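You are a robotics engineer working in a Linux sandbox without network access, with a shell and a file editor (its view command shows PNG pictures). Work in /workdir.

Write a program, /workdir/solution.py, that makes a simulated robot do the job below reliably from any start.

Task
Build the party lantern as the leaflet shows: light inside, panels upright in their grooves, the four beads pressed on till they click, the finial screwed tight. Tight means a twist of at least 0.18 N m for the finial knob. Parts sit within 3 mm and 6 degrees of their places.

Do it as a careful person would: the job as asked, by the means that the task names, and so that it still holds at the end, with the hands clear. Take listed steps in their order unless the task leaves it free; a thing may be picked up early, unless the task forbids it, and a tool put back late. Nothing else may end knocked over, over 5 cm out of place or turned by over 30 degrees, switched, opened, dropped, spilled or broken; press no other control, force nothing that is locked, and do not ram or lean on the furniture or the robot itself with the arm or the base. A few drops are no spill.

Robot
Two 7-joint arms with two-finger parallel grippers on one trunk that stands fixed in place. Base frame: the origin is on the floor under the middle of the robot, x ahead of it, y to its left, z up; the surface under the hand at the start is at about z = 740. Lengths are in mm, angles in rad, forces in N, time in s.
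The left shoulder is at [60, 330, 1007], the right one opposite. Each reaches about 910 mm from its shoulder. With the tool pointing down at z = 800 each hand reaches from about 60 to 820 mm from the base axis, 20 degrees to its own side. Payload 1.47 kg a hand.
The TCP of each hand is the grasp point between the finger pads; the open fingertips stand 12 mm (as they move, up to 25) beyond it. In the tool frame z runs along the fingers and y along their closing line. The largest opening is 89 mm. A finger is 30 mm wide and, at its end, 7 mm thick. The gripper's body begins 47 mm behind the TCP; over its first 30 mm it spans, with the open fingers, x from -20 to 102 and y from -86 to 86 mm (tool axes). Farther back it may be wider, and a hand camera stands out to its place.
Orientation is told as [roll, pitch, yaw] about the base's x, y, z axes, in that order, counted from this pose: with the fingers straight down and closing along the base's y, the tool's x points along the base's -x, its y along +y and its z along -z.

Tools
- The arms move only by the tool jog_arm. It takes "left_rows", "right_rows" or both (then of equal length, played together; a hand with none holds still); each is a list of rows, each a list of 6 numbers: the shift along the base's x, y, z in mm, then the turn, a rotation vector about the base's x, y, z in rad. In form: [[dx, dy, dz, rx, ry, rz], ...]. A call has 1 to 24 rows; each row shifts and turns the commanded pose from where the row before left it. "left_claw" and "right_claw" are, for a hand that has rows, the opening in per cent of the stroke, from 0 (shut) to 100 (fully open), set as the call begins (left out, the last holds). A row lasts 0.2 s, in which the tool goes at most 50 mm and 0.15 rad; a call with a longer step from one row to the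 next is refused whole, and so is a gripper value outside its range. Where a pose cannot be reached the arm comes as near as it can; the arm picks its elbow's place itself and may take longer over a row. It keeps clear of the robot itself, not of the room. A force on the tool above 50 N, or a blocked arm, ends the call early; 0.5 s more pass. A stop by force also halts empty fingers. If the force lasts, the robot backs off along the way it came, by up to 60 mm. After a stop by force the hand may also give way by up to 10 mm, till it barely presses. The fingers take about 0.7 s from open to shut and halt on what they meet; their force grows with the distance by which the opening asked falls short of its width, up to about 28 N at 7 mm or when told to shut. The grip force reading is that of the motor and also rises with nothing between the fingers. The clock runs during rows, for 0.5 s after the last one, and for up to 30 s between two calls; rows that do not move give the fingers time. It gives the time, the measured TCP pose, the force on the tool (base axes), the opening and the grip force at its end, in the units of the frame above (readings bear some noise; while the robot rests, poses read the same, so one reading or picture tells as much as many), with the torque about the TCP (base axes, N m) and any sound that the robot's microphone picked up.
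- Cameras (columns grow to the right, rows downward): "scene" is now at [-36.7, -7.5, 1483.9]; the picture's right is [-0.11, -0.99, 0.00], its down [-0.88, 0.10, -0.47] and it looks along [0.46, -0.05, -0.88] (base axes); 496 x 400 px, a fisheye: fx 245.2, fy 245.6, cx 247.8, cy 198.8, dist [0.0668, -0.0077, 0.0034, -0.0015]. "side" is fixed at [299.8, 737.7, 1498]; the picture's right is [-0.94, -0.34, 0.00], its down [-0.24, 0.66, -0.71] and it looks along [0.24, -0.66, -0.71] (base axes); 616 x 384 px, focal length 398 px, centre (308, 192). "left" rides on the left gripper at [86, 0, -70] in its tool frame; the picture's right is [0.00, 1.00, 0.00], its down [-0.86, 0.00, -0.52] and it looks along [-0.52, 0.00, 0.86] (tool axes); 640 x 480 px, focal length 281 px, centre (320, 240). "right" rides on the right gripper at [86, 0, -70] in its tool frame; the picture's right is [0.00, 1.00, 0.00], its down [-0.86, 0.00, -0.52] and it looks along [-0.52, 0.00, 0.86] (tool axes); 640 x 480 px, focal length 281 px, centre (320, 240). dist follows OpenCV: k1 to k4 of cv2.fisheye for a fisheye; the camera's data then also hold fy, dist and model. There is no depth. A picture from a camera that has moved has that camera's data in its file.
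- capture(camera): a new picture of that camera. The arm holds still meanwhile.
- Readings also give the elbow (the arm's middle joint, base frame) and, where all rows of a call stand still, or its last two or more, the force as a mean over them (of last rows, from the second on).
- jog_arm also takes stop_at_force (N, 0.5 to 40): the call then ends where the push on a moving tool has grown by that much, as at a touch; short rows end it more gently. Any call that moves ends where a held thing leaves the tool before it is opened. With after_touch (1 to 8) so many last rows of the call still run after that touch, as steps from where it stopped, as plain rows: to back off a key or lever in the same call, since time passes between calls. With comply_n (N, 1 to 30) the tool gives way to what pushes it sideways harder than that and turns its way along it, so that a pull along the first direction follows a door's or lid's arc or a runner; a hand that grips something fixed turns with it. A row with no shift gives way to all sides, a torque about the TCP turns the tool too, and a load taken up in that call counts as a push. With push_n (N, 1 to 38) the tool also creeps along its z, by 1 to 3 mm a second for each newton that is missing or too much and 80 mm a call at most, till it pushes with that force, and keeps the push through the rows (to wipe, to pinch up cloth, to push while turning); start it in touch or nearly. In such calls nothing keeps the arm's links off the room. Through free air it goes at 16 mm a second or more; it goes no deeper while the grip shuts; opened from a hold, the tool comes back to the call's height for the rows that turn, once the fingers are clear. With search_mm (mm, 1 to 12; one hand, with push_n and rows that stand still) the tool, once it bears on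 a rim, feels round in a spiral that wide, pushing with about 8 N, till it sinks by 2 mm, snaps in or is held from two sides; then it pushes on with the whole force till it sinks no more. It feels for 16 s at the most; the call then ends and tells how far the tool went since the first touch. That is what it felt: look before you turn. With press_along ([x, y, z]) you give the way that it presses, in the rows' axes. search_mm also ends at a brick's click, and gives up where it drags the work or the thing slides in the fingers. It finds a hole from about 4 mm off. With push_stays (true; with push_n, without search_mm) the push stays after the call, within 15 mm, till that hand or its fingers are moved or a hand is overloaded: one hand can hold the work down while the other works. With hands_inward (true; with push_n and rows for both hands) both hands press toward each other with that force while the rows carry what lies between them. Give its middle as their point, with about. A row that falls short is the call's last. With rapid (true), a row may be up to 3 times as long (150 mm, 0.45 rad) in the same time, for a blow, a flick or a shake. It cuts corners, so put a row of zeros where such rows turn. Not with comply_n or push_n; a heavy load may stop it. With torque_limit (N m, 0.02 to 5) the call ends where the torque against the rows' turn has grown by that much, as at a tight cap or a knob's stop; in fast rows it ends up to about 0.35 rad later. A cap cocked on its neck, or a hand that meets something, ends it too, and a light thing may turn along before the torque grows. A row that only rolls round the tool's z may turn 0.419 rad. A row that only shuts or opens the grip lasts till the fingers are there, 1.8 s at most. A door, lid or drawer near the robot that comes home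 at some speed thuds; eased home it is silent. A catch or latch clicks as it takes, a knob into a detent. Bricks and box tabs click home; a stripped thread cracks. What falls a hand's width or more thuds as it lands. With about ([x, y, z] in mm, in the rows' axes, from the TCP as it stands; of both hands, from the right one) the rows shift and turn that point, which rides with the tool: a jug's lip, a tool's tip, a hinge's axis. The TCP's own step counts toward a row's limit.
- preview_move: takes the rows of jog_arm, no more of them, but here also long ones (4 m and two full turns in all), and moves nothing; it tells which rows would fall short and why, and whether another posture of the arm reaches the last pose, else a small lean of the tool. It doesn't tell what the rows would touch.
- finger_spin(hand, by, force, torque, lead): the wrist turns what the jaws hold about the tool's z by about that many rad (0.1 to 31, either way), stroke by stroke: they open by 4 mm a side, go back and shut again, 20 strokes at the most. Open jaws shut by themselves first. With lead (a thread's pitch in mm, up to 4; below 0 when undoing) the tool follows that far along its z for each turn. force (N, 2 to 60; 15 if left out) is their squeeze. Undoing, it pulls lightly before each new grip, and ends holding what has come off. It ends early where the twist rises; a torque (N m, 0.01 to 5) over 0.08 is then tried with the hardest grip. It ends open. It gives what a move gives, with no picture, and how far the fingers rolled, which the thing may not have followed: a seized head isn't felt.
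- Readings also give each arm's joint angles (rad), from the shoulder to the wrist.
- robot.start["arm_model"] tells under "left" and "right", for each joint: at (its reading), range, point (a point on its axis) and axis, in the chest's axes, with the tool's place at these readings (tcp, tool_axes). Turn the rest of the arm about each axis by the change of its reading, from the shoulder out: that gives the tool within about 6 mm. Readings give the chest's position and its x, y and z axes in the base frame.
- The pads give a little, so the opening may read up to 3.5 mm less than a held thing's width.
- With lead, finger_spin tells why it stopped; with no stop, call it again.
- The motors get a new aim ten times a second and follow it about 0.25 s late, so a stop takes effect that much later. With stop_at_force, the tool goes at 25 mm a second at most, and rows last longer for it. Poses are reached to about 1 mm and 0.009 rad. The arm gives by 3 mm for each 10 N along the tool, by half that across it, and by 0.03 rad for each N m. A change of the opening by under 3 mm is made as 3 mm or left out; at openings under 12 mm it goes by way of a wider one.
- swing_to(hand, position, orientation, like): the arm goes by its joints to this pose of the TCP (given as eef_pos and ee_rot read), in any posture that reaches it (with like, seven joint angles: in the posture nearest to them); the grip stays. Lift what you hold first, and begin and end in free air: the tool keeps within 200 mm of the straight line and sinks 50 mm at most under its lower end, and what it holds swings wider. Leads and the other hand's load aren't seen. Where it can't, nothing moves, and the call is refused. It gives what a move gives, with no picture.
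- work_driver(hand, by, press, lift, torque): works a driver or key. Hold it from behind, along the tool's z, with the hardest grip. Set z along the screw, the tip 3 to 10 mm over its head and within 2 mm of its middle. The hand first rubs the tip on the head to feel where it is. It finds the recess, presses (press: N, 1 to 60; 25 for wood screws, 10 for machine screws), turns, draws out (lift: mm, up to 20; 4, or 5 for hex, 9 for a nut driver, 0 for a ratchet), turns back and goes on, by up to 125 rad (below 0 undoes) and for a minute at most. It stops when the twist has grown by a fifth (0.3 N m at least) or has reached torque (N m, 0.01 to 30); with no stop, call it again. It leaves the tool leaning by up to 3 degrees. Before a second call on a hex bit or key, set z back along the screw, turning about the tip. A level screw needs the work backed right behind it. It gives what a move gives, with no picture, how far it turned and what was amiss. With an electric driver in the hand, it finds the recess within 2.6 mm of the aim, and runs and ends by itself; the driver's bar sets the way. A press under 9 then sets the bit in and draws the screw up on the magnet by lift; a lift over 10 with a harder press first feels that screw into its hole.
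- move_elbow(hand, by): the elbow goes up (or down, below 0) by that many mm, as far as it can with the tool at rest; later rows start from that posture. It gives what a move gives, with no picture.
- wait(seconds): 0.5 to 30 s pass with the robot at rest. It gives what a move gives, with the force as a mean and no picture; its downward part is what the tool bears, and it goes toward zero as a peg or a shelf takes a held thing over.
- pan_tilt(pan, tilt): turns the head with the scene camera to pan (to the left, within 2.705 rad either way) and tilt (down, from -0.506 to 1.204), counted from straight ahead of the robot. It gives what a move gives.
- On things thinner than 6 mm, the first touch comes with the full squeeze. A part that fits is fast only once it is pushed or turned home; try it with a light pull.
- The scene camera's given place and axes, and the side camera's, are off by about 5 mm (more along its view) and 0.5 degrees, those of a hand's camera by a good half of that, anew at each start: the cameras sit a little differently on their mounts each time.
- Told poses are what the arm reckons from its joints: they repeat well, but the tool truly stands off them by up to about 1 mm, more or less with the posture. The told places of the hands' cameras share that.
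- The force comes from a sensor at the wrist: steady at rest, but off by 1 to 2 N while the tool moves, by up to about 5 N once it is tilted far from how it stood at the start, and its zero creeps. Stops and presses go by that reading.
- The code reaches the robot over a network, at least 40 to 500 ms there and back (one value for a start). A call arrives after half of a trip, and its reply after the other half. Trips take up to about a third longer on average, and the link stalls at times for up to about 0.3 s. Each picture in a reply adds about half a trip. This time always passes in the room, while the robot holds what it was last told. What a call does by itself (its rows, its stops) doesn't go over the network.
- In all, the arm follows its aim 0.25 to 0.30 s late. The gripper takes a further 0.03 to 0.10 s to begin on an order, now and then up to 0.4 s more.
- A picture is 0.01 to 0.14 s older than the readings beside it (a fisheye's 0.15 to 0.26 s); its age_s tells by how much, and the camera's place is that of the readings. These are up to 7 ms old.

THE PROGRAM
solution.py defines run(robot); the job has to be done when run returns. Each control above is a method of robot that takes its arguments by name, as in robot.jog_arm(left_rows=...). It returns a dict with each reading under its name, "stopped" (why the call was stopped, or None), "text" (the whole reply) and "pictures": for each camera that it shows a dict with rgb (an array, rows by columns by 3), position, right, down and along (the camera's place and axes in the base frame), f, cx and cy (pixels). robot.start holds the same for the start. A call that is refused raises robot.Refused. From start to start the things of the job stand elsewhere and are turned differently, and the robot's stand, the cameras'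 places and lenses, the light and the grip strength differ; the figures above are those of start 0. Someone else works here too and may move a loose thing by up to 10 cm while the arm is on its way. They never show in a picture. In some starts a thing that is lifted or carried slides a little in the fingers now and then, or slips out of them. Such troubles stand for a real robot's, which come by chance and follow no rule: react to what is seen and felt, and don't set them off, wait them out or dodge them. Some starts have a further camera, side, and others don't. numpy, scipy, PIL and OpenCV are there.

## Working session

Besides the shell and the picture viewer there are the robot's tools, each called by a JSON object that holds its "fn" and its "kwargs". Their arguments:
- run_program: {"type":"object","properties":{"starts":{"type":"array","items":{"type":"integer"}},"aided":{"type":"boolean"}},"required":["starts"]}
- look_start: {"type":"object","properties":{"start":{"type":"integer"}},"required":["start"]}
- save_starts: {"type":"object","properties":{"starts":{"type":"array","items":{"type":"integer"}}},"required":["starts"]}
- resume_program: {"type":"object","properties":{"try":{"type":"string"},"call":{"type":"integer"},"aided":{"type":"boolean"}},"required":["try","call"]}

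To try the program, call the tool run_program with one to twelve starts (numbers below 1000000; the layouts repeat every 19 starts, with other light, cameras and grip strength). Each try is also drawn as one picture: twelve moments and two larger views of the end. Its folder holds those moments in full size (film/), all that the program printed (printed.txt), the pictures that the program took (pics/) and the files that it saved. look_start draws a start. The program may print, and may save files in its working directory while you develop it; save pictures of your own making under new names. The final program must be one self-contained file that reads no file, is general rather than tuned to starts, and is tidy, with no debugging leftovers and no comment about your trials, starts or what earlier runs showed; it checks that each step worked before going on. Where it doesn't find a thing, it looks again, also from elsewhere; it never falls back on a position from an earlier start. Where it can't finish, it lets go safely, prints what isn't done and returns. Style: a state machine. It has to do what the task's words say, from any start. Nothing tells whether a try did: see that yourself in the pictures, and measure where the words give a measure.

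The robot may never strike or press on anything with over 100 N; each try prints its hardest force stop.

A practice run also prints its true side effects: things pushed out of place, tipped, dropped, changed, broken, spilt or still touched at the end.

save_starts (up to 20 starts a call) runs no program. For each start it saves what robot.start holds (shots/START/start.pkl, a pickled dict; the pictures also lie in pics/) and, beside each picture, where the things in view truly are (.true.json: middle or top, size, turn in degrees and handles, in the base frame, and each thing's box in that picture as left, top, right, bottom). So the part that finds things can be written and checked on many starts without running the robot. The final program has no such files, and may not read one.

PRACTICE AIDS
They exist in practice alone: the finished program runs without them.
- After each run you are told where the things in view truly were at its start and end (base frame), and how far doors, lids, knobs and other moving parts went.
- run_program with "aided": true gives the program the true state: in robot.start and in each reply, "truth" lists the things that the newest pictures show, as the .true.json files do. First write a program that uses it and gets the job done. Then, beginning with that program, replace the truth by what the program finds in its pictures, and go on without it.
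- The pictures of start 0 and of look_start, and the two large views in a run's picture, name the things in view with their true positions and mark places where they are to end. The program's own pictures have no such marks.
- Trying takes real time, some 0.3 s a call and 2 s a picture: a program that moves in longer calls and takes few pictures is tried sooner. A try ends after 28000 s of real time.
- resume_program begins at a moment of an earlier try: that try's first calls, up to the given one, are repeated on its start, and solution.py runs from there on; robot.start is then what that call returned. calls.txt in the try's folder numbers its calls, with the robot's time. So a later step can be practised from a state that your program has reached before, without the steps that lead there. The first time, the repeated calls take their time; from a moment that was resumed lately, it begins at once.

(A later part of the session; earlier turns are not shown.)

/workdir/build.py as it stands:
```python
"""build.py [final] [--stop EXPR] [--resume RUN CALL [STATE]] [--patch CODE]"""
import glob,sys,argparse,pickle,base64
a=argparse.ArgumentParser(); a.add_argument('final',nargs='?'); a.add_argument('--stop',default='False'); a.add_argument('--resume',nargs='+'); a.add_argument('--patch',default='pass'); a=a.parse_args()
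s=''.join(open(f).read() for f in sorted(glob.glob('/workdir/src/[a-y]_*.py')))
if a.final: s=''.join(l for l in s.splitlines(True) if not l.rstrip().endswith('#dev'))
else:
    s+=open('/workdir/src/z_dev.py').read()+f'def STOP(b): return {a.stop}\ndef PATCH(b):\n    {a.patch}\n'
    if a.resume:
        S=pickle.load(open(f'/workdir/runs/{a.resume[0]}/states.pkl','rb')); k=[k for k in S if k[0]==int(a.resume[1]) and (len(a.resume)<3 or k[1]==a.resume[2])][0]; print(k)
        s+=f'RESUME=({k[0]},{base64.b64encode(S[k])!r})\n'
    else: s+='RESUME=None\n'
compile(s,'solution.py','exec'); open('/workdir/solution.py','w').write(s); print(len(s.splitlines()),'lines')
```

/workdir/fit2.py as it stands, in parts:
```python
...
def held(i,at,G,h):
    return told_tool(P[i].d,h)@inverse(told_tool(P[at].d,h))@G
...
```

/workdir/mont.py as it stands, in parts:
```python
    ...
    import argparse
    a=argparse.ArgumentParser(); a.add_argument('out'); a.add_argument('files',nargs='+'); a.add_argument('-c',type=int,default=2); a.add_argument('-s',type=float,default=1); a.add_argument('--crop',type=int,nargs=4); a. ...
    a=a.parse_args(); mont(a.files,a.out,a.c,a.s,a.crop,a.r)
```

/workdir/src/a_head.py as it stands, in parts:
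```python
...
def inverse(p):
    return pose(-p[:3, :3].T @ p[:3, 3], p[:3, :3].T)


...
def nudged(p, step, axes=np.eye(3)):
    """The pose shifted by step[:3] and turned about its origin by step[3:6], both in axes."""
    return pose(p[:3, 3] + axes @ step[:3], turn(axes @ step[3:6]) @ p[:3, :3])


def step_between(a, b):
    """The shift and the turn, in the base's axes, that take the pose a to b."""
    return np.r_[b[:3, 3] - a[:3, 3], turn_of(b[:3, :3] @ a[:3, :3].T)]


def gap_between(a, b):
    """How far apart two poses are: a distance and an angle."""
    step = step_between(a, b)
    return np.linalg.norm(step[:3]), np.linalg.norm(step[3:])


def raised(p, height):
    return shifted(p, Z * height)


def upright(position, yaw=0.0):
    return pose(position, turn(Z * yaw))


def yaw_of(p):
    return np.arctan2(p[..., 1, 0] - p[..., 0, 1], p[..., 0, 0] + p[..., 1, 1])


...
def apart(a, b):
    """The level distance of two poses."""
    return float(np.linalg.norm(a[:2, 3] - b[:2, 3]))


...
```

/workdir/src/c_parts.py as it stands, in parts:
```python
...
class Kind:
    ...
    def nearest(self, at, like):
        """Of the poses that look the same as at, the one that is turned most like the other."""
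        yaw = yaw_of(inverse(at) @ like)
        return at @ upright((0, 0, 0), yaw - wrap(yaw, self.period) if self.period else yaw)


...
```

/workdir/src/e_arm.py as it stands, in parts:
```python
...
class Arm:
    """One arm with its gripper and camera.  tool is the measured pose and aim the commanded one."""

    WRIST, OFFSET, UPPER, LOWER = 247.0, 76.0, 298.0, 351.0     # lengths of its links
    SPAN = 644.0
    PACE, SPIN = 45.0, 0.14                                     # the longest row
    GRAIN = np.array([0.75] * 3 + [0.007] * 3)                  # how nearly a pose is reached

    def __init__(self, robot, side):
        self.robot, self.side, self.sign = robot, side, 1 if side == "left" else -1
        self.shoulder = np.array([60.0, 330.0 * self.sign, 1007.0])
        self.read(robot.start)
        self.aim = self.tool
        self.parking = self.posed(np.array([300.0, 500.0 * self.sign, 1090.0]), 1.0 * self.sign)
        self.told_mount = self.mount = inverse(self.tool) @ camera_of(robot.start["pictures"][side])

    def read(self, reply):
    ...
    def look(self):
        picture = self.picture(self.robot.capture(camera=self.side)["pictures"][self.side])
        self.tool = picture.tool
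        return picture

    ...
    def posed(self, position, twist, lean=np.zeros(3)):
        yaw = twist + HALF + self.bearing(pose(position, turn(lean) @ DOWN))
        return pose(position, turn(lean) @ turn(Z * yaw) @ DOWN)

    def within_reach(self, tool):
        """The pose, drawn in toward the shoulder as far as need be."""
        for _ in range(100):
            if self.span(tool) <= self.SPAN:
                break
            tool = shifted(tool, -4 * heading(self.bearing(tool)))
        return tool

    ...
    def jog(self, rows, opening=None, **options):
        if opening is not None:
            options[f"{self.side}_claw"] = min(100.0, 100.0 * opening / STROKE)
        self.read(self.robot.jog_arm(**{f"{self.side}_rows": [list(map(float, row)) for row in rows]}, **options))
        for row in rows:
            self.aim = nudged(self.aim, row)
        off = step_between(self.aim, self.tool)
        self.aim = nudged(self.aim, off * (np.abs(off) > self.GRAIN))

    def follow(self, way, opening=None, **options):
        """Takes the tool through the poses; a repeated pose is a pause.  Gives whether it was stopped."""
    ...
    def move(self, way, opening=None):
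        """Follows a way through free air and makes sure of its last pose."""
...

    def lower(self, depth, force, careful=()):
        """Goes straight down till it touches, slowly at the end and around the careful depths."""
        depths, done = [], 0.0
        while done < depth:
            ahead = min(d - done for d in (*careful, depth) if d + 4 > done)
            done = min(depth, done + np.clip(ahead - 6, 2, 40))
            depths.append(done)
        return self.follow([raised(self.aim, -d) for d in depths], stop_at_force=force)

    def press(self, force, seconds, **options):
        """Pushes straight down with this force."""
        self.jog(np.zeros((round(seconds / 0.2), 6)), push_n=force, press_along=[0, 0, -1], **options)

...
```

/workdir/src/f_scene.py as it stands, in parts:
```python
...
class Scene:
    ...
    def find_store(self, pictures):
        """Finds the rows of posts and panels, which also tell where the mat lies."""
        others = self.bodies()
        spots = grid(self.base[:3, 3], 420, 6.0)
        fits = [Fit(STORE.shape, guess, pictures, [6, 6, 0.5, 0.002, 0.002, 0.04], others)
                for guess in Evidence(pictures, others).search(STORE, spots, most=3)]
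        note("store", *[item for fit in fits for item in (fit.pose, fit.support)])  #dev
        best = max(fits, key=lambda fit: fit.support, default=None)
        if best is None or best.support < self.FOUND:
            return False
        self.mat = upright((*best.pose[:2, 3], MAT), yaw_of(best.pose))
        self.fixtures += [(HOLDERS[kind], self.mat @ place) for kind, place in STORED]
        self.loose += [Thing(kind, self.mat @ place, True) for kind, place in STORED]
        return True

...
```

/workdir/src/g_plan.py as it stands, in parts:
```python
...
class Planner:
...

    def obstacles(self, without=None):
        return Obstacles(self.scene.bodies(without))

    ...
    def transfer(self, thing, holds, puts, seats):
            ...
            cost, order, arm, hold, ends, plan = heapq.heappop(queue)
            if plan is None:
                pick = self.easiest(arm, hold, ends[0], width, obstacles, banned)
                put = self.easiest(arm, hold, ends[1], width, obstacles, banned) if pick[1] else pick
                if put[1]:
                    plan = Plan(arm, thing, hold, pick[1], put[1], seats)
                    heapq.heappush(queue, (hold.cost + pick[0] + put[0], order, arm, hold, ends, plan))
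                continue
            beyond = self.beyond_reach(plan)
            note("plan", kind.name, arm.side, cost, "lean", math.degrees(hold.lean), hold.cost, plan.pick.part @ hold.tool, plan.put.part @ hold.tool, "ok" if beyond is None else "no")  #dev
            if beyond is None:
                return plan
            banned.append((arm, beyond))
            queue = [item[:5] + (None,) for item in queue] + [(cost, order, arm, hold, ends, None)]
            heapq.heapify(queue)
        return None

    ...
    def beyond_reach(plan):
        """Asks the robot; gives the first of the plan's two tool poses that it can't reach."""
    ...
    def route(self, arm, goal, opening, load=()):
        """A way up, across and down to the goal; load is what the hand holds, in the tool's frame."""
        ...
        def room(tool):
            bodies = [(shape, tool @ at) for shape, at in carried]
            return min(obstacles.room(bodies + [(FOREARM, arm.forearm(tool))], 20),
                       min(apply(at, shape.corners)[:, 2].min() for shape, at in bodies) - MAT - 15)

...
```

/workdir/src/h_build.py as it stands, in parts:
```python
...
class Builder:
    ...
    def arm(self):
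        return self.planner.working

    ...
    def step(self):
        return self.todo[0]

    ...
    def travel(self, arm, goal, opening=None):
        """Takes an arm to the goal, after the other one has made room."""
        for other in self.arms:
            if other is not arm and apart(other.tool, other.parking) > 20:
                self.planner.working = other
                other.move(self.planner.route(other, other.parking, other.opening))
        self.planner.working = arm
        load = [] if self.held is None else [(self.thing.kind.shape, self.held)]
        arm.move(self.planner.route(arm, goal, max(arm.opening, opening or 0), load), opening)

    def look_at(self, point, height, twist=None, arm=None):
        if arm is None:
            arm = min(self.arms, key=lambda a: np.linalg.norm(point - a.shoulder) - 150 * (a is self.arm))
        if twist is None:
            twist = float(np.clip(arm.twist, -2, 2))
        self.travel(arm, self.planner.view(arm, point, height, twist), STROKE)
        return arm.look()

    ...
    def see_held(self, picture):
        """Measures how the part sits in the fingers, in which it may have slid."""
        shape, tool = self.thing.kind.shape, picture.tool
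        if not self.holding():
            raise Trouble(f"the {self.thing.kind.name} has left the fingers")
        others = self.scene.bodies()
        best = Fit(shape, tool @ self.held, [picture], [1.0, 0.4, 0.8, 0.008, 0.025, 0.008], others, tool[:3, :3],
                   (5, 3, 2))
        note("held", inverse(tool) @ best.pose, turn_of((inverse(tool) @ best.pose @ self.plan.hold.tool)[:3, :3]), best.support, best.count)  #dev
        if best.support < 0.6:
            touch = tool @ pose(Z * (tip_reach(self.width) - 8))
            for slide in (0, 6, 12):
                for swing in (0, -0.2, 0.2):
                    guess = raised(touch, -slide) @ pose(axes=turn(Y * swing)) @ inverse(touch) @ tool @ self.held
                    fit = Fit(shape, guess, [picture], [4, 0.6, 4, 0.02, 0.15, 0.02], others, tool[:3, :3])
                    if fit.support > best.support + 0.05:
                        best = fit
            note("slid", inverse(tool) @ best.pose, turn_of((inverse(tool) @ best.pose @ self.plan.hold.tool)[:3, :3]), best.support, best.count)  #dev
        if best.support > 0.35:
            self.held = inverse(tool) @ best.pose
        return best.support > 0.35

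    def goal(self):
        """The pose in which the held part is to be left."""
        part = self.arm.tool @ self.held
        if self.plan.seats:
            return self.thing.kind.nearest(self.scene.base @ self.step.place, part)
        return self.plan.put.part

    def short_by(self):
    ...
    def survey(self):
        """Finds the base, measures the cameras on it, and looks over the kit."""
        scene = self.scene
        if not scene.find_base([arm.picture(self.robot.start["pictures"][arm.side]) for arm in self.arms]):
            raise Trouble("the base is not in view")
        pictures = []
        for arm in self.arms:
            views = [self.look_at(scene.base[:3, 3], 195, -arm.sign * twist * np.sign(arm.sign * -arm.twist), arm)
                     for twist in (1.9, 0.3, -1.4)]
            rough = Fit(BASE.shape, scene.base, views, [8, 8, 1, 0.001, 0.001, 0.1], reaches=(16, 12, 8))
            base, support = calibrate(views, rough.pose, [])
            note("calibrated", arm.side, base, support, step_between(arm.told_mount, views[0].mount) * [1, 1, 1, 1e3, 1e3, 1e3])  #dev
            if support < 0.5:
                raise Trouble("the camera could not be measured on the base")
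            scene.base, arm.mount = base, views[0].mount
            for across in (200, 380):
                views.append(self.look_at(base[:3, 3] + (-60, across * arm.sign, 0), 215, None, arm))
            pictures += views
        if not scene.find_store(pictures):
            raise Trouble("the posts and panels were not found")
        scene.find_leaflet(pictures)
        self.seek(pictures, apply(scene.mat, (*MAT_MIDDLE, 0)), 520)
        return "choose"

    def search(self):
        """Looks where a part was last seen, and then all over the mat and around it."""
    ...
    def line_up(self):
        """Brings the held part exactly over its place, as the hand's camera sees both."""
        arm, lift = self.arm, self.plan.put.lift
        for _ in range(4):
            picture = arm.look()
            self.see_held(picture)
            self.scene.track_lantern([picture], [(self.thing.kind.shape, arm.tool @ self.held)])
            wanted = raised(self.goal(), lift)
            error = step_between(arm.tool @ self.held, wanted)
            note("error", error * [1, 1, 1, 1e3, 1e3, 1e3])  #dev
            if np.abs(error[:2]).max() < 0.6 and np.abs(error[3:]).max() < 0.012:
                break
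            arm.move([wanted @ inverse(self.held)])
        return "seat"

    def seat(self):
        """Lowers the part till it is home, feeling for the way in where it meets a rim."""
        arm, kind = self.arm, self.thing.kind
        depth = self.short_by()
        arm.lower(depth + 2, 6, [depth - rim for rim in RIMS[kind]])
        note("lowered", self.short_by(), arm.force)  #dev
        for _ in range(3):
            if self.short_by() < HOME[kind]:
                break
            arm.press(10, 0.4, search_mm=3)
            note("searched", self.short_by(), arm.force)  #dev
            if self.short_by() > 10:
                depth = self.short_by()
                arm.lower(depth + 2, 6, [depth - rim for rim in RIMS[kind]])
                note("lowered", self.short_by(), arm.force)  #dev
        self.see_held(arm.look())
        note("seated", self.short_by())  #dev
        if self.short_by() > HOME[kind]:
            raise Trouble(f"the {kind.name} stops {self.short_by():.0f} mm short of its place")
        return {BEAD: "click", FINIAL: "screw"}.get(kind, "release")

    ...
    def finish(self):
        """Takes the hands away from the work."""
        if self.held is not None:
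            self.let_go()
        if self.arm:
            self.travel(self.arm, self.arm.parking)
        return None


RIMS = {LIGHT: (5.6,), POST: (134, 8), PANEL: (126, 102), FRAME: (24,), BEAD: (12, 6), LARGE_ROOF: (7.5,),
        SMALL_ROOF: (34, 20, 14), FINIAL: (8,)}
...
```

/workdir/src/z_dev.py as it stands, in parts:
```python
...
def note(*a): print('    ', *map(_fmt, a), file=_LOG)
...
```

{"fn": "run_program", "kwargs": {"starts": [4], "aided": true}}

```text
start 4: the program ran to its end; ended at 144 s after 84 calls; force stops 0; side effects: none; picture: runs/009_start4/film.png
truly, at the start (base frame, mm): lantern base middle [487.0, 3.0, 822.0], turned 28.0 degrees; battery light middle [459.0, -374.0, 772.0], turned 82.0 degrees; lantern post middle [375.0, 156.0, 804.0], turned -90.0 degrees; lantern post middle [435.0, 156.0, 804.0], turned -90.0 degrees; lantern post middle [495.0, 156.0, 804.0], turned -90.0 degrees; lantern post middle [555.0, 156.0, 804.0], turned -90.0 degrees; blossom panel middle [373.0, 286.0, 799.0], turned -90.0 degrees; blossom panel middle [433.0, 286.0, 799.0], turned -90.0 degrees; blossom panel middle [493.0, 286.0, 799.0], turned -90.0 degrees; blossom panel middle [553.0, 286.0, 799.0], turned -90.0 degrees; top frame middle [544.0, -184.0, 755.0], turned -90.0 degrees; large roof middle [353.0, -220.0, 804.0], turned 85.0 degrees; small roof middle [568.0, -347.0, 762.0], turned 75.0 degrees; corner bead middle [314.0, 19.0, 759.0], turned 106.0 degrees; corner bead middle [315.0, 111.0, 759.0], turned -26.0 degrees; corner bead middle [318.0, 243.0, 759.0], turned -139.0 degrees
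truly, at the end (base frame, mm): lantern base middle [487.0, 4.0, 822.0], turned 28.0 degrees; battery light middle [488.0, 4.0, 792.0], turned 142.0 degrees; lantern post middle [375.0, 156.0, 804.0], turned -90.0 degrees; lantern post middle [435.0, 156.0, 804.0], turned -90.0 degrees; lantern post middle [511.0, 77.0, 816.0], turned -62.0 degrees; lantern post middle [555.0, 156.0, 804.0], turned -90.0 degrees; blossom panel middle [373.0, 286.0, 799.0], turned -90.0 degrees; blossom panel middle [433.0, 286.0, 799.0], turned -90.0 degrees; blossom panel middle [493.0, 286.0, 799.0], turned -90.0 degrees; blossom panel middle [553.0, 286.0, 799.0], turned -90.0 degrees; top frame middle [544.0, -184.0, 755.0], turned -90.0 degrees; large roof middle [353.0, -220.0, 804.0], turned 85.0 degrees; small roof middle [568.0, -347.0, 762.0], turned 75.0 degrees; corner bead middle [314.0, 19.0, 759.0], turned 106.0 degrees; corner bead middle [315.0, 111.0, 759.0], turned -26.0 degrees; corner bead middle [318.0, 243.0, 759.0], turned -139.0 degrees
stopped for development
```

```bash
cd /workdir && d=$(ls -d runs/* | tail -1) && grep -v candidate $d/log.txt | cut -c1-260 | head -150
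```

```text
== survey call 0 clock 0 real 0 cpu 1 light 17 tries 0
1 jog_arm right_rows=[-84.2 -220.8 61.9 0.002 0.001 -2.5]x24 -> t5.9 [368.4 -320.6 1090.6] [0 0.002 -2.5] F[-0.2 0 0.2] T[-0.01 -0.05 -0.01] o88.8 j7 -0.65 TEXT right joints allow a turn about the tool's z of: [5.061, -3.84] KEYS {"right joints allow a turn ab
2 jog_arm right_rows=[-68.1 -178.8 0 0.001 0 -2.3]x18 -> t10.2 [300.3 -499.3 1089.9] [0 0.002 1.5] F[-0.1 0 0.1] T[-0.01 -0.02 0] o88.8 j7 0.94 TEXT right joints allow a turn about the tool's z of: [3.491, -5.585] KEYS {"right joints allow a turn about the too
3 jog_arm left_rows=[102.2 -171.7 -158.6 0 0 0.591]x10 left_claw=100.00 -> t13.0 [460.2 -13.8 944.1] [0 0 0.593] F[-0.2 0.1 -0.3] T[0 -0.04 0] o88.8 j7 -1.91 TEXT left joints allow a turn about the tool's z of: [1.222, -5.585] KEYS {"left joints allow a turn a
4 capture camera=left
     TRUTH lantern base [487.0, 3.0, 822.0] y28.0 t0.0 | battery light [459.0, -374.0, 772.0] y82.0 t0.0 | lantern post [375.0, 156.0, 804.0] y-90.0 t0.0 | lantern post [435.0, 156.0, 804.0] y-90.0 t0.0 | lantern post [495.0, 156.0, 804.0] y-90.0 t0.0 | lanter
5 jog_arm left_rows=[46.2 -8.4 0 0 0 1.6]x14 left_claw=100.00 -> t16.9 [507.5 -21.9 944.2] [0 0.002 2.2] F[0.1 -0.4 -0.1] T[0.05 0.01 0.01] o88.8 j7 -0.44 TEXT left joints allow a turn about the tool's z of: [2.793, -3.84] KEYS {"left joints allow a turn about
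6 capture camera=left
7 jog_arm left_rows=[5.0 48.2 0 0 0 1.7]x15 left_claw=100.00 -> t20.9 [512.6 26.3 944.4] [0.005 0 -2.4] F[0 -0.3 -0.1] T[0.05 0.01 0] o88.8 j7 1.11 TEXT left joints allow a turn about the tool's z of: [4.363, -2.269] KEYS {"left joints allow a turn about the t
8 capture camera=left
     calibrated left (487.1,2.5,748.6 y27.8 t0.1) 0.88 [0.506 2.8 0.688 6.1 -2.9 8.7]
9 jog_arm left_rows=[-62.5 211.5 19.6 0 0 0.258]x9 left_claw=100.00 -> t24.2 [450.2 237.6 963.7] [0 0.003 -2.1] F[0.2 -0.5 0.2] T[0.06 0.03 0] o88.8 j7 1.55 TEXT left joints allow a turn about the tool's z of: [5.236, -1.571] KEYS {"left joints allow a turn ab
10 capture camera=left
11 jog_arm left_rows=[-15.3 185.7 0 0 0 0.377]x6 left_claw=100.00 -> t26.6 [434.5 423.9 964.7] [0.002 -0.005 -1.8] F[0.3 -0.4 0.1] T[0.06 0.04 0] o88.8 j7 1.59 TEXT left joints allow a turn about the tool's z of: [5.236, -1.745] KEYS {"left joints allow a turn
12 capture camera=left
13 jog_arm left_rows=[-134.9 76.4 125.3 0 0 0.232]x9 -> t29.4 [299.6 499.6 1089.5] [0 0.002 -1.5] F[0.2 -0.1 0.2] T[0.02 0.04 0] o88.8 j7 1.67 TEXT left joints allow a turn about the tool's z of: [5.411, -3.491] KEYS {"left joints allow a turn about the tool's
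14 jog_arm right_rows=[197.8 471.6 -146.4 -0 0 0.378]x17 right_claw=100.00 -> t33.7 [497.5 -27.8 944.2] [0.002 -0.002 1.9] F[-0.2 0 -0.1] T[-0.01 -0.04 0] o88.8 j7 2.10 TEXT right joints allow a turn about the tool's z of: [1.047, -5.585] KEYS {"right joints a
15 capture camera=right
16 jog_arm right_rows=[19.9 42.5 0 -0 0 1.6]x14 right_claw=100.00 -> t37.5 [517.3 15.7 943.8] [0 -0.002 -2.8] F[-0.3 -0.1 0] T[0.01 -0.04 0] o88.8 j7 0.70 TEXT right joints allow a turn about the tool's z of: [2.618, -4.014] KEYS {"right joints allow a turn ab
17 capture camera=right
18 jog_arm right_rows=[-46.1 15.7 0 -0 -0 1.7]x15 right_claw=100.00 -> t41.6 [471.0 30.7 944.2] [0.002 0 -1.1] F[-0.4 -0.2 0] T[0.01 -0.07 0] o88.8 j7 -0.77 TEXT right joints allow a turn about the tool's z of: [4.189, -2.443] KEYS {"right joints allow a turn 
19 capture camera=right
     calibrated right (487.9,2.3,748.3 y27.9 t0.2) 0.83 [0.012 0.48 -0.161 3.6 -0.419 2.4]
20 jog_arm right_rows=[-48.7 -187.7 19.8 -0 0 -0.375]x8 right_claw=100.00 -> t44.8 [422.3 -157.3 963.3] [0.004 0 -1.5] F[-0.4 0 0.3] T[-0.01 -0.06 -0.01] o88.8 j7 -0.56 TEXT right joints allow a turn about the tool's z of: [4.189, -2.793] KEYS {"right joints a
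21 capture camera=right
22 jog_arm right_rows=[23.2 -182.9 0 -0 0 -0.571]x6 right_claw=100.00 -> t47.0 [445.4 -339.9 963.4] [0.002 0.002 -2.0] F[-0.1 0.2 0] T[-0.03 -0.03 0] o88.8 j7 -0.40 TEXT right joints allow a turn about the tool's z of: [4.014, -2.967] KEYS {"right joints allow
23 capture camera=right
     store (375.1,155.5,749.0 y0.6 t0.4) 0.55 (435.3,155.4,748.6 y0.9 t0.2) 0.42 (374.5,165.6,749.1 y1.4 t0.4) 0.33
     leaflet (687.9,-53.7,740.0 y0.0 t0.0)
     found large roof (352.7,-220.8,749.0 y84.8 t0.1) 0.73
     found top frame (543.6,-184.9,747.5 y0.1 t0.2) 0.80
     found small roof (568.1,-347.7,748.0 y74.2 t0.0) 0.69
     found light (459.4,-374.8,749.0 y-5.4 t0.0) 0.69
     found bead (314.6,18.4,749.1 y-3.3 t0.0) 0.78
     found finial (326.8,-341.5,761.8 y17.1 t90.0) 0.79
     found bead (315.6,110.7,748.9 y0.8 t0.0) 0.78
     found bead (280.3,180.2,739.8 y-9.0 t0.0) 0.77
     found bead (319.3,242.9,749.1 y-0.1 t0.0) 0.66
== choose call 23 clock 47 real 196 cpu 27 light 17 tries 0
== inspect call 23 clock 47 real 196 cpu 27 light 17 tries 0
24 jog_arm right_rows=[6.6 -47.1 -124.3 -0 0 -0.082]x6 right_claw=100.00 -> t74.2 [452.2 -386.2 839.4] [0 0 -2.1] F[-0.4 0 0.2] T[0.02 -0.06 -0.01] o88.8 j7 -0.36 TEXT right joints allow a turn about the tool's z of: [4.014, -2.793] KEYS {"right joints allow a
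25 capture camera=right
26 jog_arm right_rows=[-5.1 18.7 0 -0 0 -1.6]x14 right_claw=100.00 -> t78.0 [446.7 -368.5 839.8] [0.002 -0.002 2.6] F[-0.2 -0.2 0.1] T[0.02 -0.03 0] o88.8 j7 1.15 TEXT right joints allow a turn about the tool's z of: [2.443, -4.363] KEYS {"right joints allow a
27 capture camera=right
     inspected light (459.8,-375.7,748.9 y-1.9 t0.0) 0.61 184 headroom -0.09
== choose call 27 clock 78 real 306 cpu 28 light 17 tries 0
28 preview_move right_rows=[12.9 -7.2 -1.2 0.001 0 -0.025]x9 -> every row is in reach
29 preview_move right_rows=[41.0 370.6 95.6 0.003 -0.001 1.0]x18 -> every row is in reach
     plan light right 0.56 lean 0.00 0.00 (459.8,-375.7,782.0 y148.1 t0.0) (487.9,2.1,801.4 y-152.1 t0.2) ok
== approach call 29 clock 78 real 314 cpu 29 light 17 tries 0
30 jog_arm right_rows=[12.9 -7.2 -1.2 0.001 0 -0.025]x2 right_claw=58.43 -> t81.1 [459.9 -375.7 838.7] [0.002 -0.002 2.6] F[-0.4 0.1 0.2] T[-0.03 -0.06 -0.01] o52.0 j7 1.14 TEXT right joints allow a turn about the tool's z of: [2.443, -4.363] KEYS {"right join
31 capture camera=right
     track light (459.4,-375.5,748.9 y-1.2 t0.1) 0.72 93 moved 0.49
== grasp call 31 clock 81 real 319 cpu 29 light 17 tries 0
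32 jog_arm right_rows=[-0.467 0.102 -10.1 0.001 0 0]x1 -> t82.3 [459.2 -375.6 828.0] [0.002 -0.002 2.6] F[-0.4 0.1 0.2] T[-0.02 -0.06 -0.01] o52.0 j7 1.15 TEXT right joints allow a turn about the tool's z of: [2.443, -4.363] KEYS {"right joints allow a turn ab
33 jog_arm right_rows=[0 0 -46.6 0 0 0]x5 stop_at_force=6 -> t85.5 [459.3 -375.6 781.2] [0.002 -0.002 2.6] F[-0.1 -0.1 0.3] T[0.02 -0.03 0] o52.0 j7 1.22 TEXT right joints allow a turn about the tool's z of: [2.443, -4.363] KEYS {"right joints allow a turn abo
34 capture camera=right
     track light (459.0,-375.3,748.7 y-1.5 t0.1) 0.67 95 moved 0.38
35 jog_arm right_rows=[0 0 0 0 0 0]x1 right_claw=0.00 -> t87.7 [459.3 -375.7 781.4] [0.002 -0.002 2.6] F[-0.3 -0.2 0.3] T[0.02 -0.05 0] o37.6 j7 1.22 TEXT right joints allow a turn about the tool's z of: [2.443, -4.363] KEYS {'left_mean force': [-0.04, 0.05, 0
36 jog_arm right_rows=[0 0 30.0 0 0 0]x2 stop_at_force=20 -> t89.6 [459.2 -375.1 811.4] [0.003 -0.002 2.6] F[-0.2 -0.2 -0.2] T[0.01 -0.04 -0.01] o37.6 j7 1.18 TEXT right joints allow a turn about the tool's z of: [2.443, -4.363] KEYS {"right joints allow a tur
37 jog_arm right_rows=[0 0 26.6 -0 0 -0]x1 -> t90.5 [459.1 -375.4 838.0] [0.002 -0.002 2.6] F[-0.1 -0.1 -0.1] T[0 0 -0.01] o37.6 j7 1.15 TEXT right joints allow a turn about the tool's z of: [2.443, -4.363] KEYS {"right joints allow a turn about the tool's z o
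== carry call 37 clock 90 real 380 cpu 29 light 17 tries 1
38 capture camera=right
     TRUTH battery light [459.0, -375.0, 829.0] y82.0 t0.0
     held (-2.1,-0.1,33.2 y-0.0 t0.3) [0.002 -0.004 -0] 0.49 95
     slid (-2.1,-0.1,33.2 y-0.0 t0.3) [0.002 -0.004 -0] 0.49 95
39 jog_arm right_rows=[30.3 378.5 97.0 0 -0.006 1.0]x16 -> t95.1 [489.6 3.6 935.4] [0.002 0.009 -2.7] F[-0.6 -0.1 0] T[0.03 -0.08 0] o37.6 j7 0.68 TEXT right joints allow a turn about the tool's z of: [2.618, -3.84] KEYS {"right joints allow a turn about the t
== line_up call 39 clock 95 real 408 cpu 29 light 17 tries 1
40 capture camera=right
     TRUTH battery light [488.0, 3.0, 926.0] y142.0 t0.0
     held (-2.1,-0.0,33.4 y-0.0 t0.8) [0.007 0.011 -0] 0.68 93
     lantern (487.7,2.1,748.6 y27.8 t0.2) 0.93 552
     error [-0.74 0.589 0.713 -14.2 15.8 0.088]
41 jog_arm right_rows=[0.334 0.297 0.482 -0.012 0.014 0.002]x1 -> t96.5 [489.5 3.7 935.5] [0.009 -0.009 -2.7] F[-0.1 -0.3 -0.2] T[0.04 -0.02 -0.02] o37.6 j7 0.68 TEXT right joints allow a turn about the tool's z of: [2.618, -3.84] KEYS {"right joints allow a t
42 capture camera=right
     TRUTH battery light [488.0, 3.0, 927.0] y142.0 t1.0
     held (-2.2,-0.1,33.6 y0.0 t0.7) [0.009 0.008 0] 0.77 95
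     lantern (487.8,1.9,748.6 y27.8 t0.2) 0.92 555
     error [-0.201 1.3 0.714 1.6 -3.0 -0.013]
43 jog_arm right_rows=[0.035 -0.158 0.086 0.001 -0.005 -0.001]x1 -> t97.7 [489.5 3.6 935.5] [0.009 -0.009 -2.7] F[-0.2 -0.4 -0.3] T[0.05 -0.04 -0.01] o37.6 j7 0.68 TEXT right joints allow a turn about the tool's z of: [2.618, -3.84] KEYS {"right joints allow a
44 capture camera=right
     held (-2.1,-0.1,33.5 y-0.0 t1.0) [0.011 0.013 -0] 0.74 93
     lantern (487.8,1.9,748.6 y27.8 t0.2) 0.92 555
     error [-0.227 1.2 0.598 -2.3 0.547 0.006]
45 jog_arm right_rows=[0.004 0.051 -0.031 -0.004 0.004 0]x1 -> t99.0 [489.5 3.6 935.5] [0.009 -0.009 -2.7] F[-0.4 -0.4 -0.1] T[0.04 -0.06 -0.01] o37.6 j7 0.68 TEXT right joints allow a turn about the tool's z of: [2.618, -3.84] KEYS {"right joints allow a turn
46 capture camera=right
     held (-2.2,-0.1,33.6 y-0.0 t1.0) [0.011 0.014 -0] 0.77 93
     lantern (487.8,1.9,748.5 y27.8 t0.2) 0.92 556
     error [-0.171 1.2 0.672 -2.5 1.4 0.01]
47 jog_arm right_rows=[0.084 0.009 -0.028 -0 0.001 0]x1 -> t100.4 [489.5 3.5 935.5] [0.009 -0.009 -2.7] F[-0.3 -0.3 -0.2] T[0.04 -0.04 -0.01] o37.6 j7 0.68 TEXT right joints allow a turn about the tool's z of: [2.618, -3.84] KEYS {"right joints allow a turn ab
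== seat call 47 clock 100 real 444 cpu 30 light 17 tries 1
48 jog_arm right_rows=[0 0 -135.4 0 0 0]x11 stop_at_force=6 -> t107.6 [489.2 3.4 801.6] [0.007 -0.014 -2.7] F[-3.1 -1.1 3.2] T[0.03 0 0] o37.6 j7 0.77 TEXT right joints allow a turn about the tool's z of: [3.491, -3.84] KEYS {"right joints allow a turn about t
     lowered -0.45 [-3.1 -1.1 3.2]
49 capture camera=right
     TRUTH battery light [488.0, 3.0, 793.0] y143.0 t1.0
     held (-2.4,-0.1,33.7 y-0.0 t0.8) [0.01 0.01 -0] 0.61 67
     seated -0.44
== release call 49 clock 108 real 495 cpu 30 light 17 tries 1
50 jog_arm right_rows=[0 0 0.66 0 0 0]x1 -> t108.8 [489.2 3.4 801.6] [0.007 -0.012 -2.7] F[-3.0 -1.1 3.2] T[0.02 0.01 -0.01] o37.6 j7 0.77 TEXT right joints allow a turn about the tool's z of: [3.491, -3.84] KEYS {"right joints allow a turn about the tool's z 
51 jog_arm right_rows=[0 0 0 0 0 0]x1 right_claw=58.43 -> t110.4 [489.2 3.4 801.6] [0.009 -0.012 -2.7] F[-0.2 -0.1 0.2] T[0 -0.03 0] o52.4 j7 0.77 TEXT right joints allow a turn about the tool's z of: [3.491, -3.84] KEYS {'left_mean force': [-0.16, -0.07, 0.12
52 jog_arm right_rows=[0 0 55.0 0 0 0]x2 -> t111.6 [489.7 3.2 856.0] [0.007 -0.011 -2.7] F[-0.1 -0.2 0.3] T[0.01 -0.04 0] o52.4 j7 0.73 TEXT right joints allow a turn about the tool's z of: [2.618, -3.84] KEYS {"right joints allow a turn about the tool's z of"
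== check call 52 clock 112 real 528 cpu 30 light 17 tries 1
53 capture camera=right
     TRUTH battery light [488.0, 3.0, 792.0] y143.0 t0.0
     lantern (487.9,1.7,748.2 y27.7 t0.3) 0.89 402
     checked (-0.5,0.4,0.6 y-0.0 t0.0) 0.84 71
== choose call 53 clock 112 real 530 cpu 30 post 16 tries 0
54 preview_move left_rows=[195.1 -343.2 -186.2 0 0 -1.6]x9 -> every row is in reach
55 preview_move left_rows=[211.3 -424.5 -84.6 0.005 0.002 -1.1]x18 -> left hand would fall short: row 12, 13, 14, 15, 16, 17, 18 (row 12: the arm would meet the other arm; short by 16.0 mm and 0.087 rad; no clear posture reaches the last pose from here; it doe
     plan post left 0.75 lean 0.00 0.50 (495.1,156.8,852.0 y-179.4 t0.0) (511.3,75.5,863.4 y-152.3 t0.3) no
56 preview_move left_rows=[195.1 -343.2 -186.2 0 0 -1.6]x9 -> every row is in reach
57 preview_move left_rows=[211.3 -424.5 -84.6 0.002 0.005 -2.7]x18 -> left hand would fall short: row 14, 15, 16, 17, 18 (row 14: the arm would meet the other arm; short by 11.0 mm and 0.14 rad; no clear posture reaches the last pose from here; it does with th
     plan post left 0.99 lean 0.00 0.50 (495.1,156.8,852.0 y-179.4 t0.0) (511.3,75.5,863.4 y117.7 t0.3) no
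58 preview_move left_rows=[195.1 -343.2 -186.2 0 0 -1.6]x9 -> every row is in reach
59 preview_move left_rows=[211.3 -424.5 -84.6 -0.001 0.008 -4.3]x18 -> left hand would fall short: row 12, 13, 14, 15, 16, 17, 18 (row 12: the arm would meet the other arm; short by 5.0 mm and 0.14 rad; no clear posture reaches the last pose from here; it does
     plan post left 1.79 lean 0.00 0.50 (495.1,156.8,852.0 y-179.4 t0.0) (511.3,75.5,863.4 y27.7 t0.3) no
60 preview_move right_rows=[5.9 153.6 47.8 0.01 -0.012 -0.477]x9 -> every row is in reach
61 preview_move right_rows=[22.1 72.3 149.4 0.015 -0.009 -0.004]x18 -> every row is in reach
     plan post right 1.80 lean 0.00 0.00 (495.1,156.8,852.0 y-179.4 t0.0) (511.3,75.5,863.4 y-152.3 t0.3) ok
== approach call 61 clock 112 real 552 cpu 30 post 16 tries 0
62 jog_arm right_rows=[5.9 153.6 47.8 0.01 -0.012 -0.477]x9 right_claw=38.20 -> t116.4 [496.4 156.3 903.9] [0.005 0.002 -3.1] F[-0.2 -0.8 0] T[0.1 -0.05 -0.01] o34.4 j7 1.21 TEXT right joints allow a turn about the tool's z of: [1.92, -4.363] KEYS {"right join
63 capture camera=right
     track post (495.1,155.3,748.9 y-0.3 t0.3) 0.97 175 moved 1.52
== grasp call 63 clock 116 real 563 cpu 30 post 16 tries 0
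64 jog_arm right_rows=[-1.3 -2.0 -10.1 0.005 0 -0.016]x1 -> t117.7 [494.1 155.4 893.4] [-0.005 -0.003 3.1] F[-0.3 -0.3 0.4] T[0.03 -0.04 0] o34.4 j7 1.23 TEXT right joints allow a turn about the tool's z of: [1.92, -4.363] KEYS {"right joints allow a turn abou
65 jog_arm right_rows=[0 0 -41.8 0 0 0]x4 stop_at_force=6 -> t120.5 [494.6 155.0 852.0] [-0.005 -0.004 3.1] F[-0.1 -0.2 -0.1] T[0.02 -0.01 0] o34.4 j7 1.25 TEXT right joints allow a turn about the tool's z of: [1.92, -4.363] KEYS {"right joints allow a turn ab
66 capture camera=right
     track post (493.2,155.0,749.0 y-1.1 t0.3) 0.65 127 moved 1.87
67 jog_arm right_rows=[0 0 0 0 0 0]x1 right_claw=0.00 -> t122.2 [494.4 154.9 851.9] [-0.003 0.005 3.1] F[-0.2 -0.3 0.1] T[0.03 -0.02 -0.01] o20.0 j7 1.25 TEXT right joints allow a turn about the tool's z of: [1.92, -4.363] KEYS {'left_mean force': [-0.12, -0.0
68 jog_arm right_rows=[0 0 30.0 0 0 0]x2 stop_at_force=20 -> t124.1 [493.9 155.3 881.9] [-0.003 0.005 3.1] F[-0.1 -0.3 -0.2] T[0.03 -0.02 0] o20.0 j7 1.23 TEXT right joints allow a turn about the tool's z of: [1.92, -4.363] KEYS {"right joints allow a turn abo
69 jog_arm right_rows=[0.959 0 21.8 -0 0 -0]x1 -> t125.0 [495.2 155.0 904.3] [-0.003 0.005 3.1] F[-0.2 -0.2 -0.1] T[0.02 -0.03 -0.01] o20.0 j7 1.23 TEXT right joints allow a turn about the tool's z of: [1.92, -4.363] KEYS {"right joints allow a turn about the 
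== carry call 69 clock 125 real 626 cpu 30 post 16 tries 1
70 capture camera=right
     TRUTH lantern post [496.0, 156.0, 856.0] y-90.0 t1.0
     held (0.1,-0.6,102.8 y-0.0 t1.0) [0.006 0.017 -0] 0.75 133
71 jog_arm right_rows=[17.7 -78.5 101.6 -0.01 0.016 0.489]x10 -> t128.1 [512.8 76.6 1005.5] [0.004 -0.014 -2.7] F[-0.4 -0.4 0] T[0.04 -0.05 0] o20.0 j7 0.63 TEXT right joints allow a turn about the tool's z of: [2.618, -3.84] KEYS {"right joints allow a turn a
== line_up call 71 clock 128 real 647 cpu 30 post 16 tries 1
72 capture camera=right
     TRUTH lantern post [513.0, 77.0, 957.0] y-62.0 t1.0
     held (0.4,-0.6,102.9 y-0.1 t1.0) [0.007 0.016 -0.001] 0.79 133
     lantern (487.5,3.1,748.5 y27.8 t0.1) 0.83 490
     error [-2.2 2.2 0.541 -3.5 -3.3 -2.4]
73 jog_arm right_rows=[-1.2 1.6 0.326 -0.002 -0.004 -0]x1 -> t129.4 [512.0 78.2 1005.4] [0.004 -0.016 -2.7] F[-0.3 -0.1 -0.3] T[0.01 -0.04 -0.02] o20.0 j7 0.63 TEXT right joints allow a turn about the tool's z of: [2.618, -3.84] KEYS {"right joints allow a tur
74 capture camera=right
     TRUTH lantern post [512.0, 78.0, 958.0] y-62.0 t1.0
     held (0.2,-0.6,103.7 y-0.1 t0.4) [0.008 0.001 -0.001] 0.90 134
     lantern (487.4,3.0,748.7 y27.9 t0.1) 0.87 481
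     error [-1.2 0.482 0.935 2.9 -16.3 -0.239]
75 jog_arm right_rows=[-1.3 -0.567 1.0 0.006 -0.013 0.002]x1 -> t130.7 [510.9 77.3 1006.1] [0.007 0 -2.7] F[-0.1 0.2 -0.3] T[-0.03 -0.02 -0.01] o20.0 j7 0.64 TEXT right joints allow a turn about the tool's z of: [2.618, -3.84] KEYS {"right joints allow a turn 
76 capture camera=right
```

```bash
cd /workdir && cat > lg.py <<'E'
"""lg.py RUN [from call] [to call] [-q quiet: no plain moves] [-g regex]"""
import sys,re,glob,argparse
a=argparse.ArgumentParser(); a.add_argument('run'); a.add_argument('a',nargs='?',type=int,default=0); a.add_argument('b',nargs='?',type=int,default=10**6); a.add_argument('-q',action='store_true'); a.add_argument('-g'); a.add_argument('-w',type=int,default=200); a=a.parse_args()
for d in sorted(glob.glob(f'/workdir/runs/*{a.run}')):
  n=0; print('#',d[14:])
  for l in open(d+'/log.txt'):
    m=re.match(r'(\d+) (jog|cap|prev|fing|wait|swing|move_)',l)
    if m: n=int(m[1])
    if not a.a<=n<=a.b: continue
    l=re.sub(r" KEYS .*","",l.rstrip()); l=re.sub(r"(left|right) joints allow a turn about the tool's z of: \[[^]]*\]( / )?","",l); l=re.sub(r' TEXT *$','',l)
    l=l.replace('jog_arm ','').replace('left_rows=','L').replace('right_rows=','R').replace('stop_at_force','saf').replace('the force on the tool changed by as much as was asked; the commanded p','touch').replace('capture camera=','cap ').replace('press_along=[0, 0, -1]','').replace('     ',' ')
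    l=re.sub(r'(left|right)_claw=','c',l); l=re.sub(r' j7 \S+','',l)
    if a.g:
        if re.search(a.g,l): print(n,l[:a.w])
        continue
    if 'candidate' in l or re.match(r'\d+ cap',l) or 'every row' in l: continue
    if a.q and ((m and not re.search('STOP|TEXT|REFUSED|short',l)) or l.startswith('==')): continue
    print(l[:a.w])
E
python3 lg.py 009_start4 76
```

```text
# 009_start4
 TRUTH lantern post [511.0, 78.0, 959.0] y-62.0 t0.0
 held (0.1,-0.5,103.9 y-0.1 t0.4) [0.007 0.003 -0.001] 0.92 132
 lantern (487.4,2.6,748.7 y27.8 t0.1) 0.88 480
 error [-0.619 0.812 0.275 -2.3 -0.209 -0.524]
77 R[0.325 -0.294 0.073 -0.001 0.002 -0.001]x1 -> t132.0 [510.6 77.5 1006.1] [0.007 -0.002 -2.7] F[-0.2 0 0] T[0 -0.03 -0.01] o20.0
 TRUTH lantern post [511.0, 78.0, 958.0] y-62.0 t0.0
 held (0.0,-0.5,104.0 y-0.1 t0.4) [0.007 0.003 -0.001] 0.91 132
 lantern (487.3,2.6,748.7 y27.8 t0.1) 0.87 482
 error [-0.649 0.776 0.443 -2.4 -0.053 -0.69]
79 R[0.051 -0.014 0.101 -0 0.001 -0]x1 -> t133.3 [510.6 77.5 1006.1] [0.007 -0.002 -2.7] F[-0.2 -0.1 -0.4] T[0.01 -0.02 -0.01] o20.0
== seat call 79 clock 133 real 681 cpu 31 post 16 tries 1
80 R[0 0 -143.4 0 0 0]x17 saf=6 -> t141.4 [510.8 77.4 863.7] [0.005 0 -2.7] F[-0.7 -0.6 2.2] T[0.07 -0.07 0] o20.0
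 lowered -1.03 [-0.7 -0.6 2.2]
 TRUTH lantern base [487.0, 4.0, 822.0] y28.0 t0.0 | battery light [488.0, 4.0, 792.0] y142.0 t0.0 | lantern post [511.0, 78.0, 816.0] y-62.0 t1.0
 held (0.9,-0.4,104.0 y-0.0 t0.7) [0.006 0.011 -0] 0.86 110
 seated -0.94
== release call 81 clock 141 real 771 cpu 31 post 16 tries 1
82 R[0 0 0 0 0 0]x1 c38.20 -> t142.9 [510.7 77.4 863.6] [0.005 0 -2.7] F[-0.2 -0.1 0.2] T[0.02 -0.05 0] o34.0
83 R[0 0 55.0 0 0 0]x2 -> t144.0 [510.8 76.6 917.9] [0.007 -0.003 -2.7] F[-0.2 -0.6 0] T[0.06 -0.03 0] o34.0
== check call 83 clock 144 real 786 cpu 31 post 16 tries 1
 TRUTH lantern post [511.0, 77.0, 816.0] y-62.0 t0.0
 lantern (487.5,3.2,748.5 y27.4 t0.3) 0.88 552
 checked (-0.1,0.5,0.3 y0.2 t0.0) 0.94 117
== choose call 84 clock 144 real 788 cpu 31 post 15 tries 0
```

```bash
cd /workdir && python3 - <<'E'
p='src/e_arm.py'; s=open(p).read()
s=s.replace('''    GRAIN = np.array([0.75] * 3 + [0.007] * 3)                  # how nearly a pose is reached
''','''    GRAIN = np.array([0.55] * 3 + [0.006] * 3)                  # how nearly a pose can be reached
''')
s=s.replace('''        self.parking = self.posed(np.array([300.0, 500.0 * self.sign, 1090.0]), 1.0 * self.sign)
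''','')
s=s.replace('''        self.aim = nudged(self.aim, off * (np.abs(off) > self.GRAIN))
''','''        self.aim = nudged(self.aim, off * (np.abs(off) > 3 * self.GRAIN))
        if self.stopped or "push_n" in options:
            self.aim = self.tool
''')
s=s.replace('''    def lower(self, depth''','''    def settle(self, held, goal):
        """Trims the tool's pose till the held part is at the goal."""
        for _ in range(4):
            error = step_between(self.tool @ held, goal)
            error *= np.abs(error) > self.GRAIN * (1, 1, 3, 1, 1, 1)
            if not error.any():
                return
            self.follow([nudged(self.aim @ held, error) @ inverse(held)])

    def lower(self, depth''')
s=s.replace('''    def within_reach(self, tool):''','''    def parking(self):
        """A pose out of the way."""
        return self.posed(np.array([300.0, 500.0 * self.sign, 1090.0]), np.clip(self.twist, -2, 2))

    def within_reach(self, tool):''')
open(p,'w').write(s)

p='src/g_plan.py'; s=open(p).read()
s=s.replace('''            beyond = self.beyond_reach(plan)
''','''            self.hand_over_to(arm)
            beyond = self.beyond_reach(plan)
''')
s=s.replace('''    def obstacles(self, without=None):''','''    def hand_over_to(self, arm):
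        """Makes this the working arm, once the other one is out of the way."""
        for other in self.arms:
            if other is not arm:
                self.park(other)
        self.working = arm

    def park(self, arm):
        if apart(arm.tool, arm.parking()) > 20:
            self.working = arm
            arm.move(self.route(arm, arm.parking(), arm.opening))

    def obstacles(self, without=None):''')
open(p,'w').write(s)

p='src/f_scene.py'; s=open(p).read()
s=s.replace("if best is None or best.support < self.FOUND:","if best is None or best.support < 0.35:")
open(p,'w').write(s)

p='src/h_build.py'; s=open(p).read()
s=s.replace('''        """Takes an arm to the goal, after the other one has made room."""
        for other in self.arms:
            if other is not arm and apart(other.tool, other.parking) > 20:
                self.planner.working = other
                other.move(self.planner.route(other, other.parking, other.opening))
        self.planner.working = arm
''','''        self.planner.hand_over_to(arm)
''')
s=s.replace("            self.travel(self.arm, self.arm.parking)","            self.planner.park(self.arm)")
s=s.replace('''            self.held = inverse(tool) @ best.pose
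        return''','''            self.held = inverse(tool) @ best.pose
            planned = inverse(self.plan.hold.tool)
            if gap_between(self.held, planned)[1] < 0.02:
                self.held[:3, :3] = planned[:3, :3]
        return''')
s=s.replace('''        if self.plan.seats:
            return self.thing.kind.nearest(self.scene.base @ self.step.place, part)
        return self.plan.put.part
''','''        if not self.plan.seats:
            return self.plan.put.part
        depth = RIMS[self.thing.kind][0]
        entry = self.scene.base @ raised(self.step.place, depth)
        return self.thing.kind.nearest(upright(entry[:3, 3] - Z * depth, yaw_of(entry)), part)
''')
s=s.replace("PANEL: (126, 102)","PANEL: (102, 126)")
s=s.replace('''        for _ in range(4):
            picture = arm.look()''','''        for _ in range(3):
            picture = arm.look()''')
s=s.replace('''            if np.abs(error[:2]).max() < 0.6 and np.abs(error[3:]).max() < 0.012:
                break
            arm.move([wanted @ inverse(self.held)])
''','''            arm.settle(self.held, wanted)
            note("settled", step_between(arm.tool @ self.held, wanted) * [1, 1, 1, 1e3, 1e3, 1e3])  #dev
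            if np.abs(error[:2]).max() < 2 and np.abs(error[3:]).max() < 0.02:
                break
''')
s=s.replace('''            views = [self.look_at(scene.base[:3, 3], 195, -arm.sign * twist * np.sign(arm.sign * -arm.twist), arm)
                     for twist in (1.9, 0.3, -1.4)]''','''            twists = np.copysign(1, arm.twist) * np.array([1.9, 0.3, -1.4])
            views = [self.look_at(scene.base[:3, 3], 195, twist, arm) for twist in twists]''')
open(p,'w').write(s)
E
python3 build.py
```

```text
1768 lines
```

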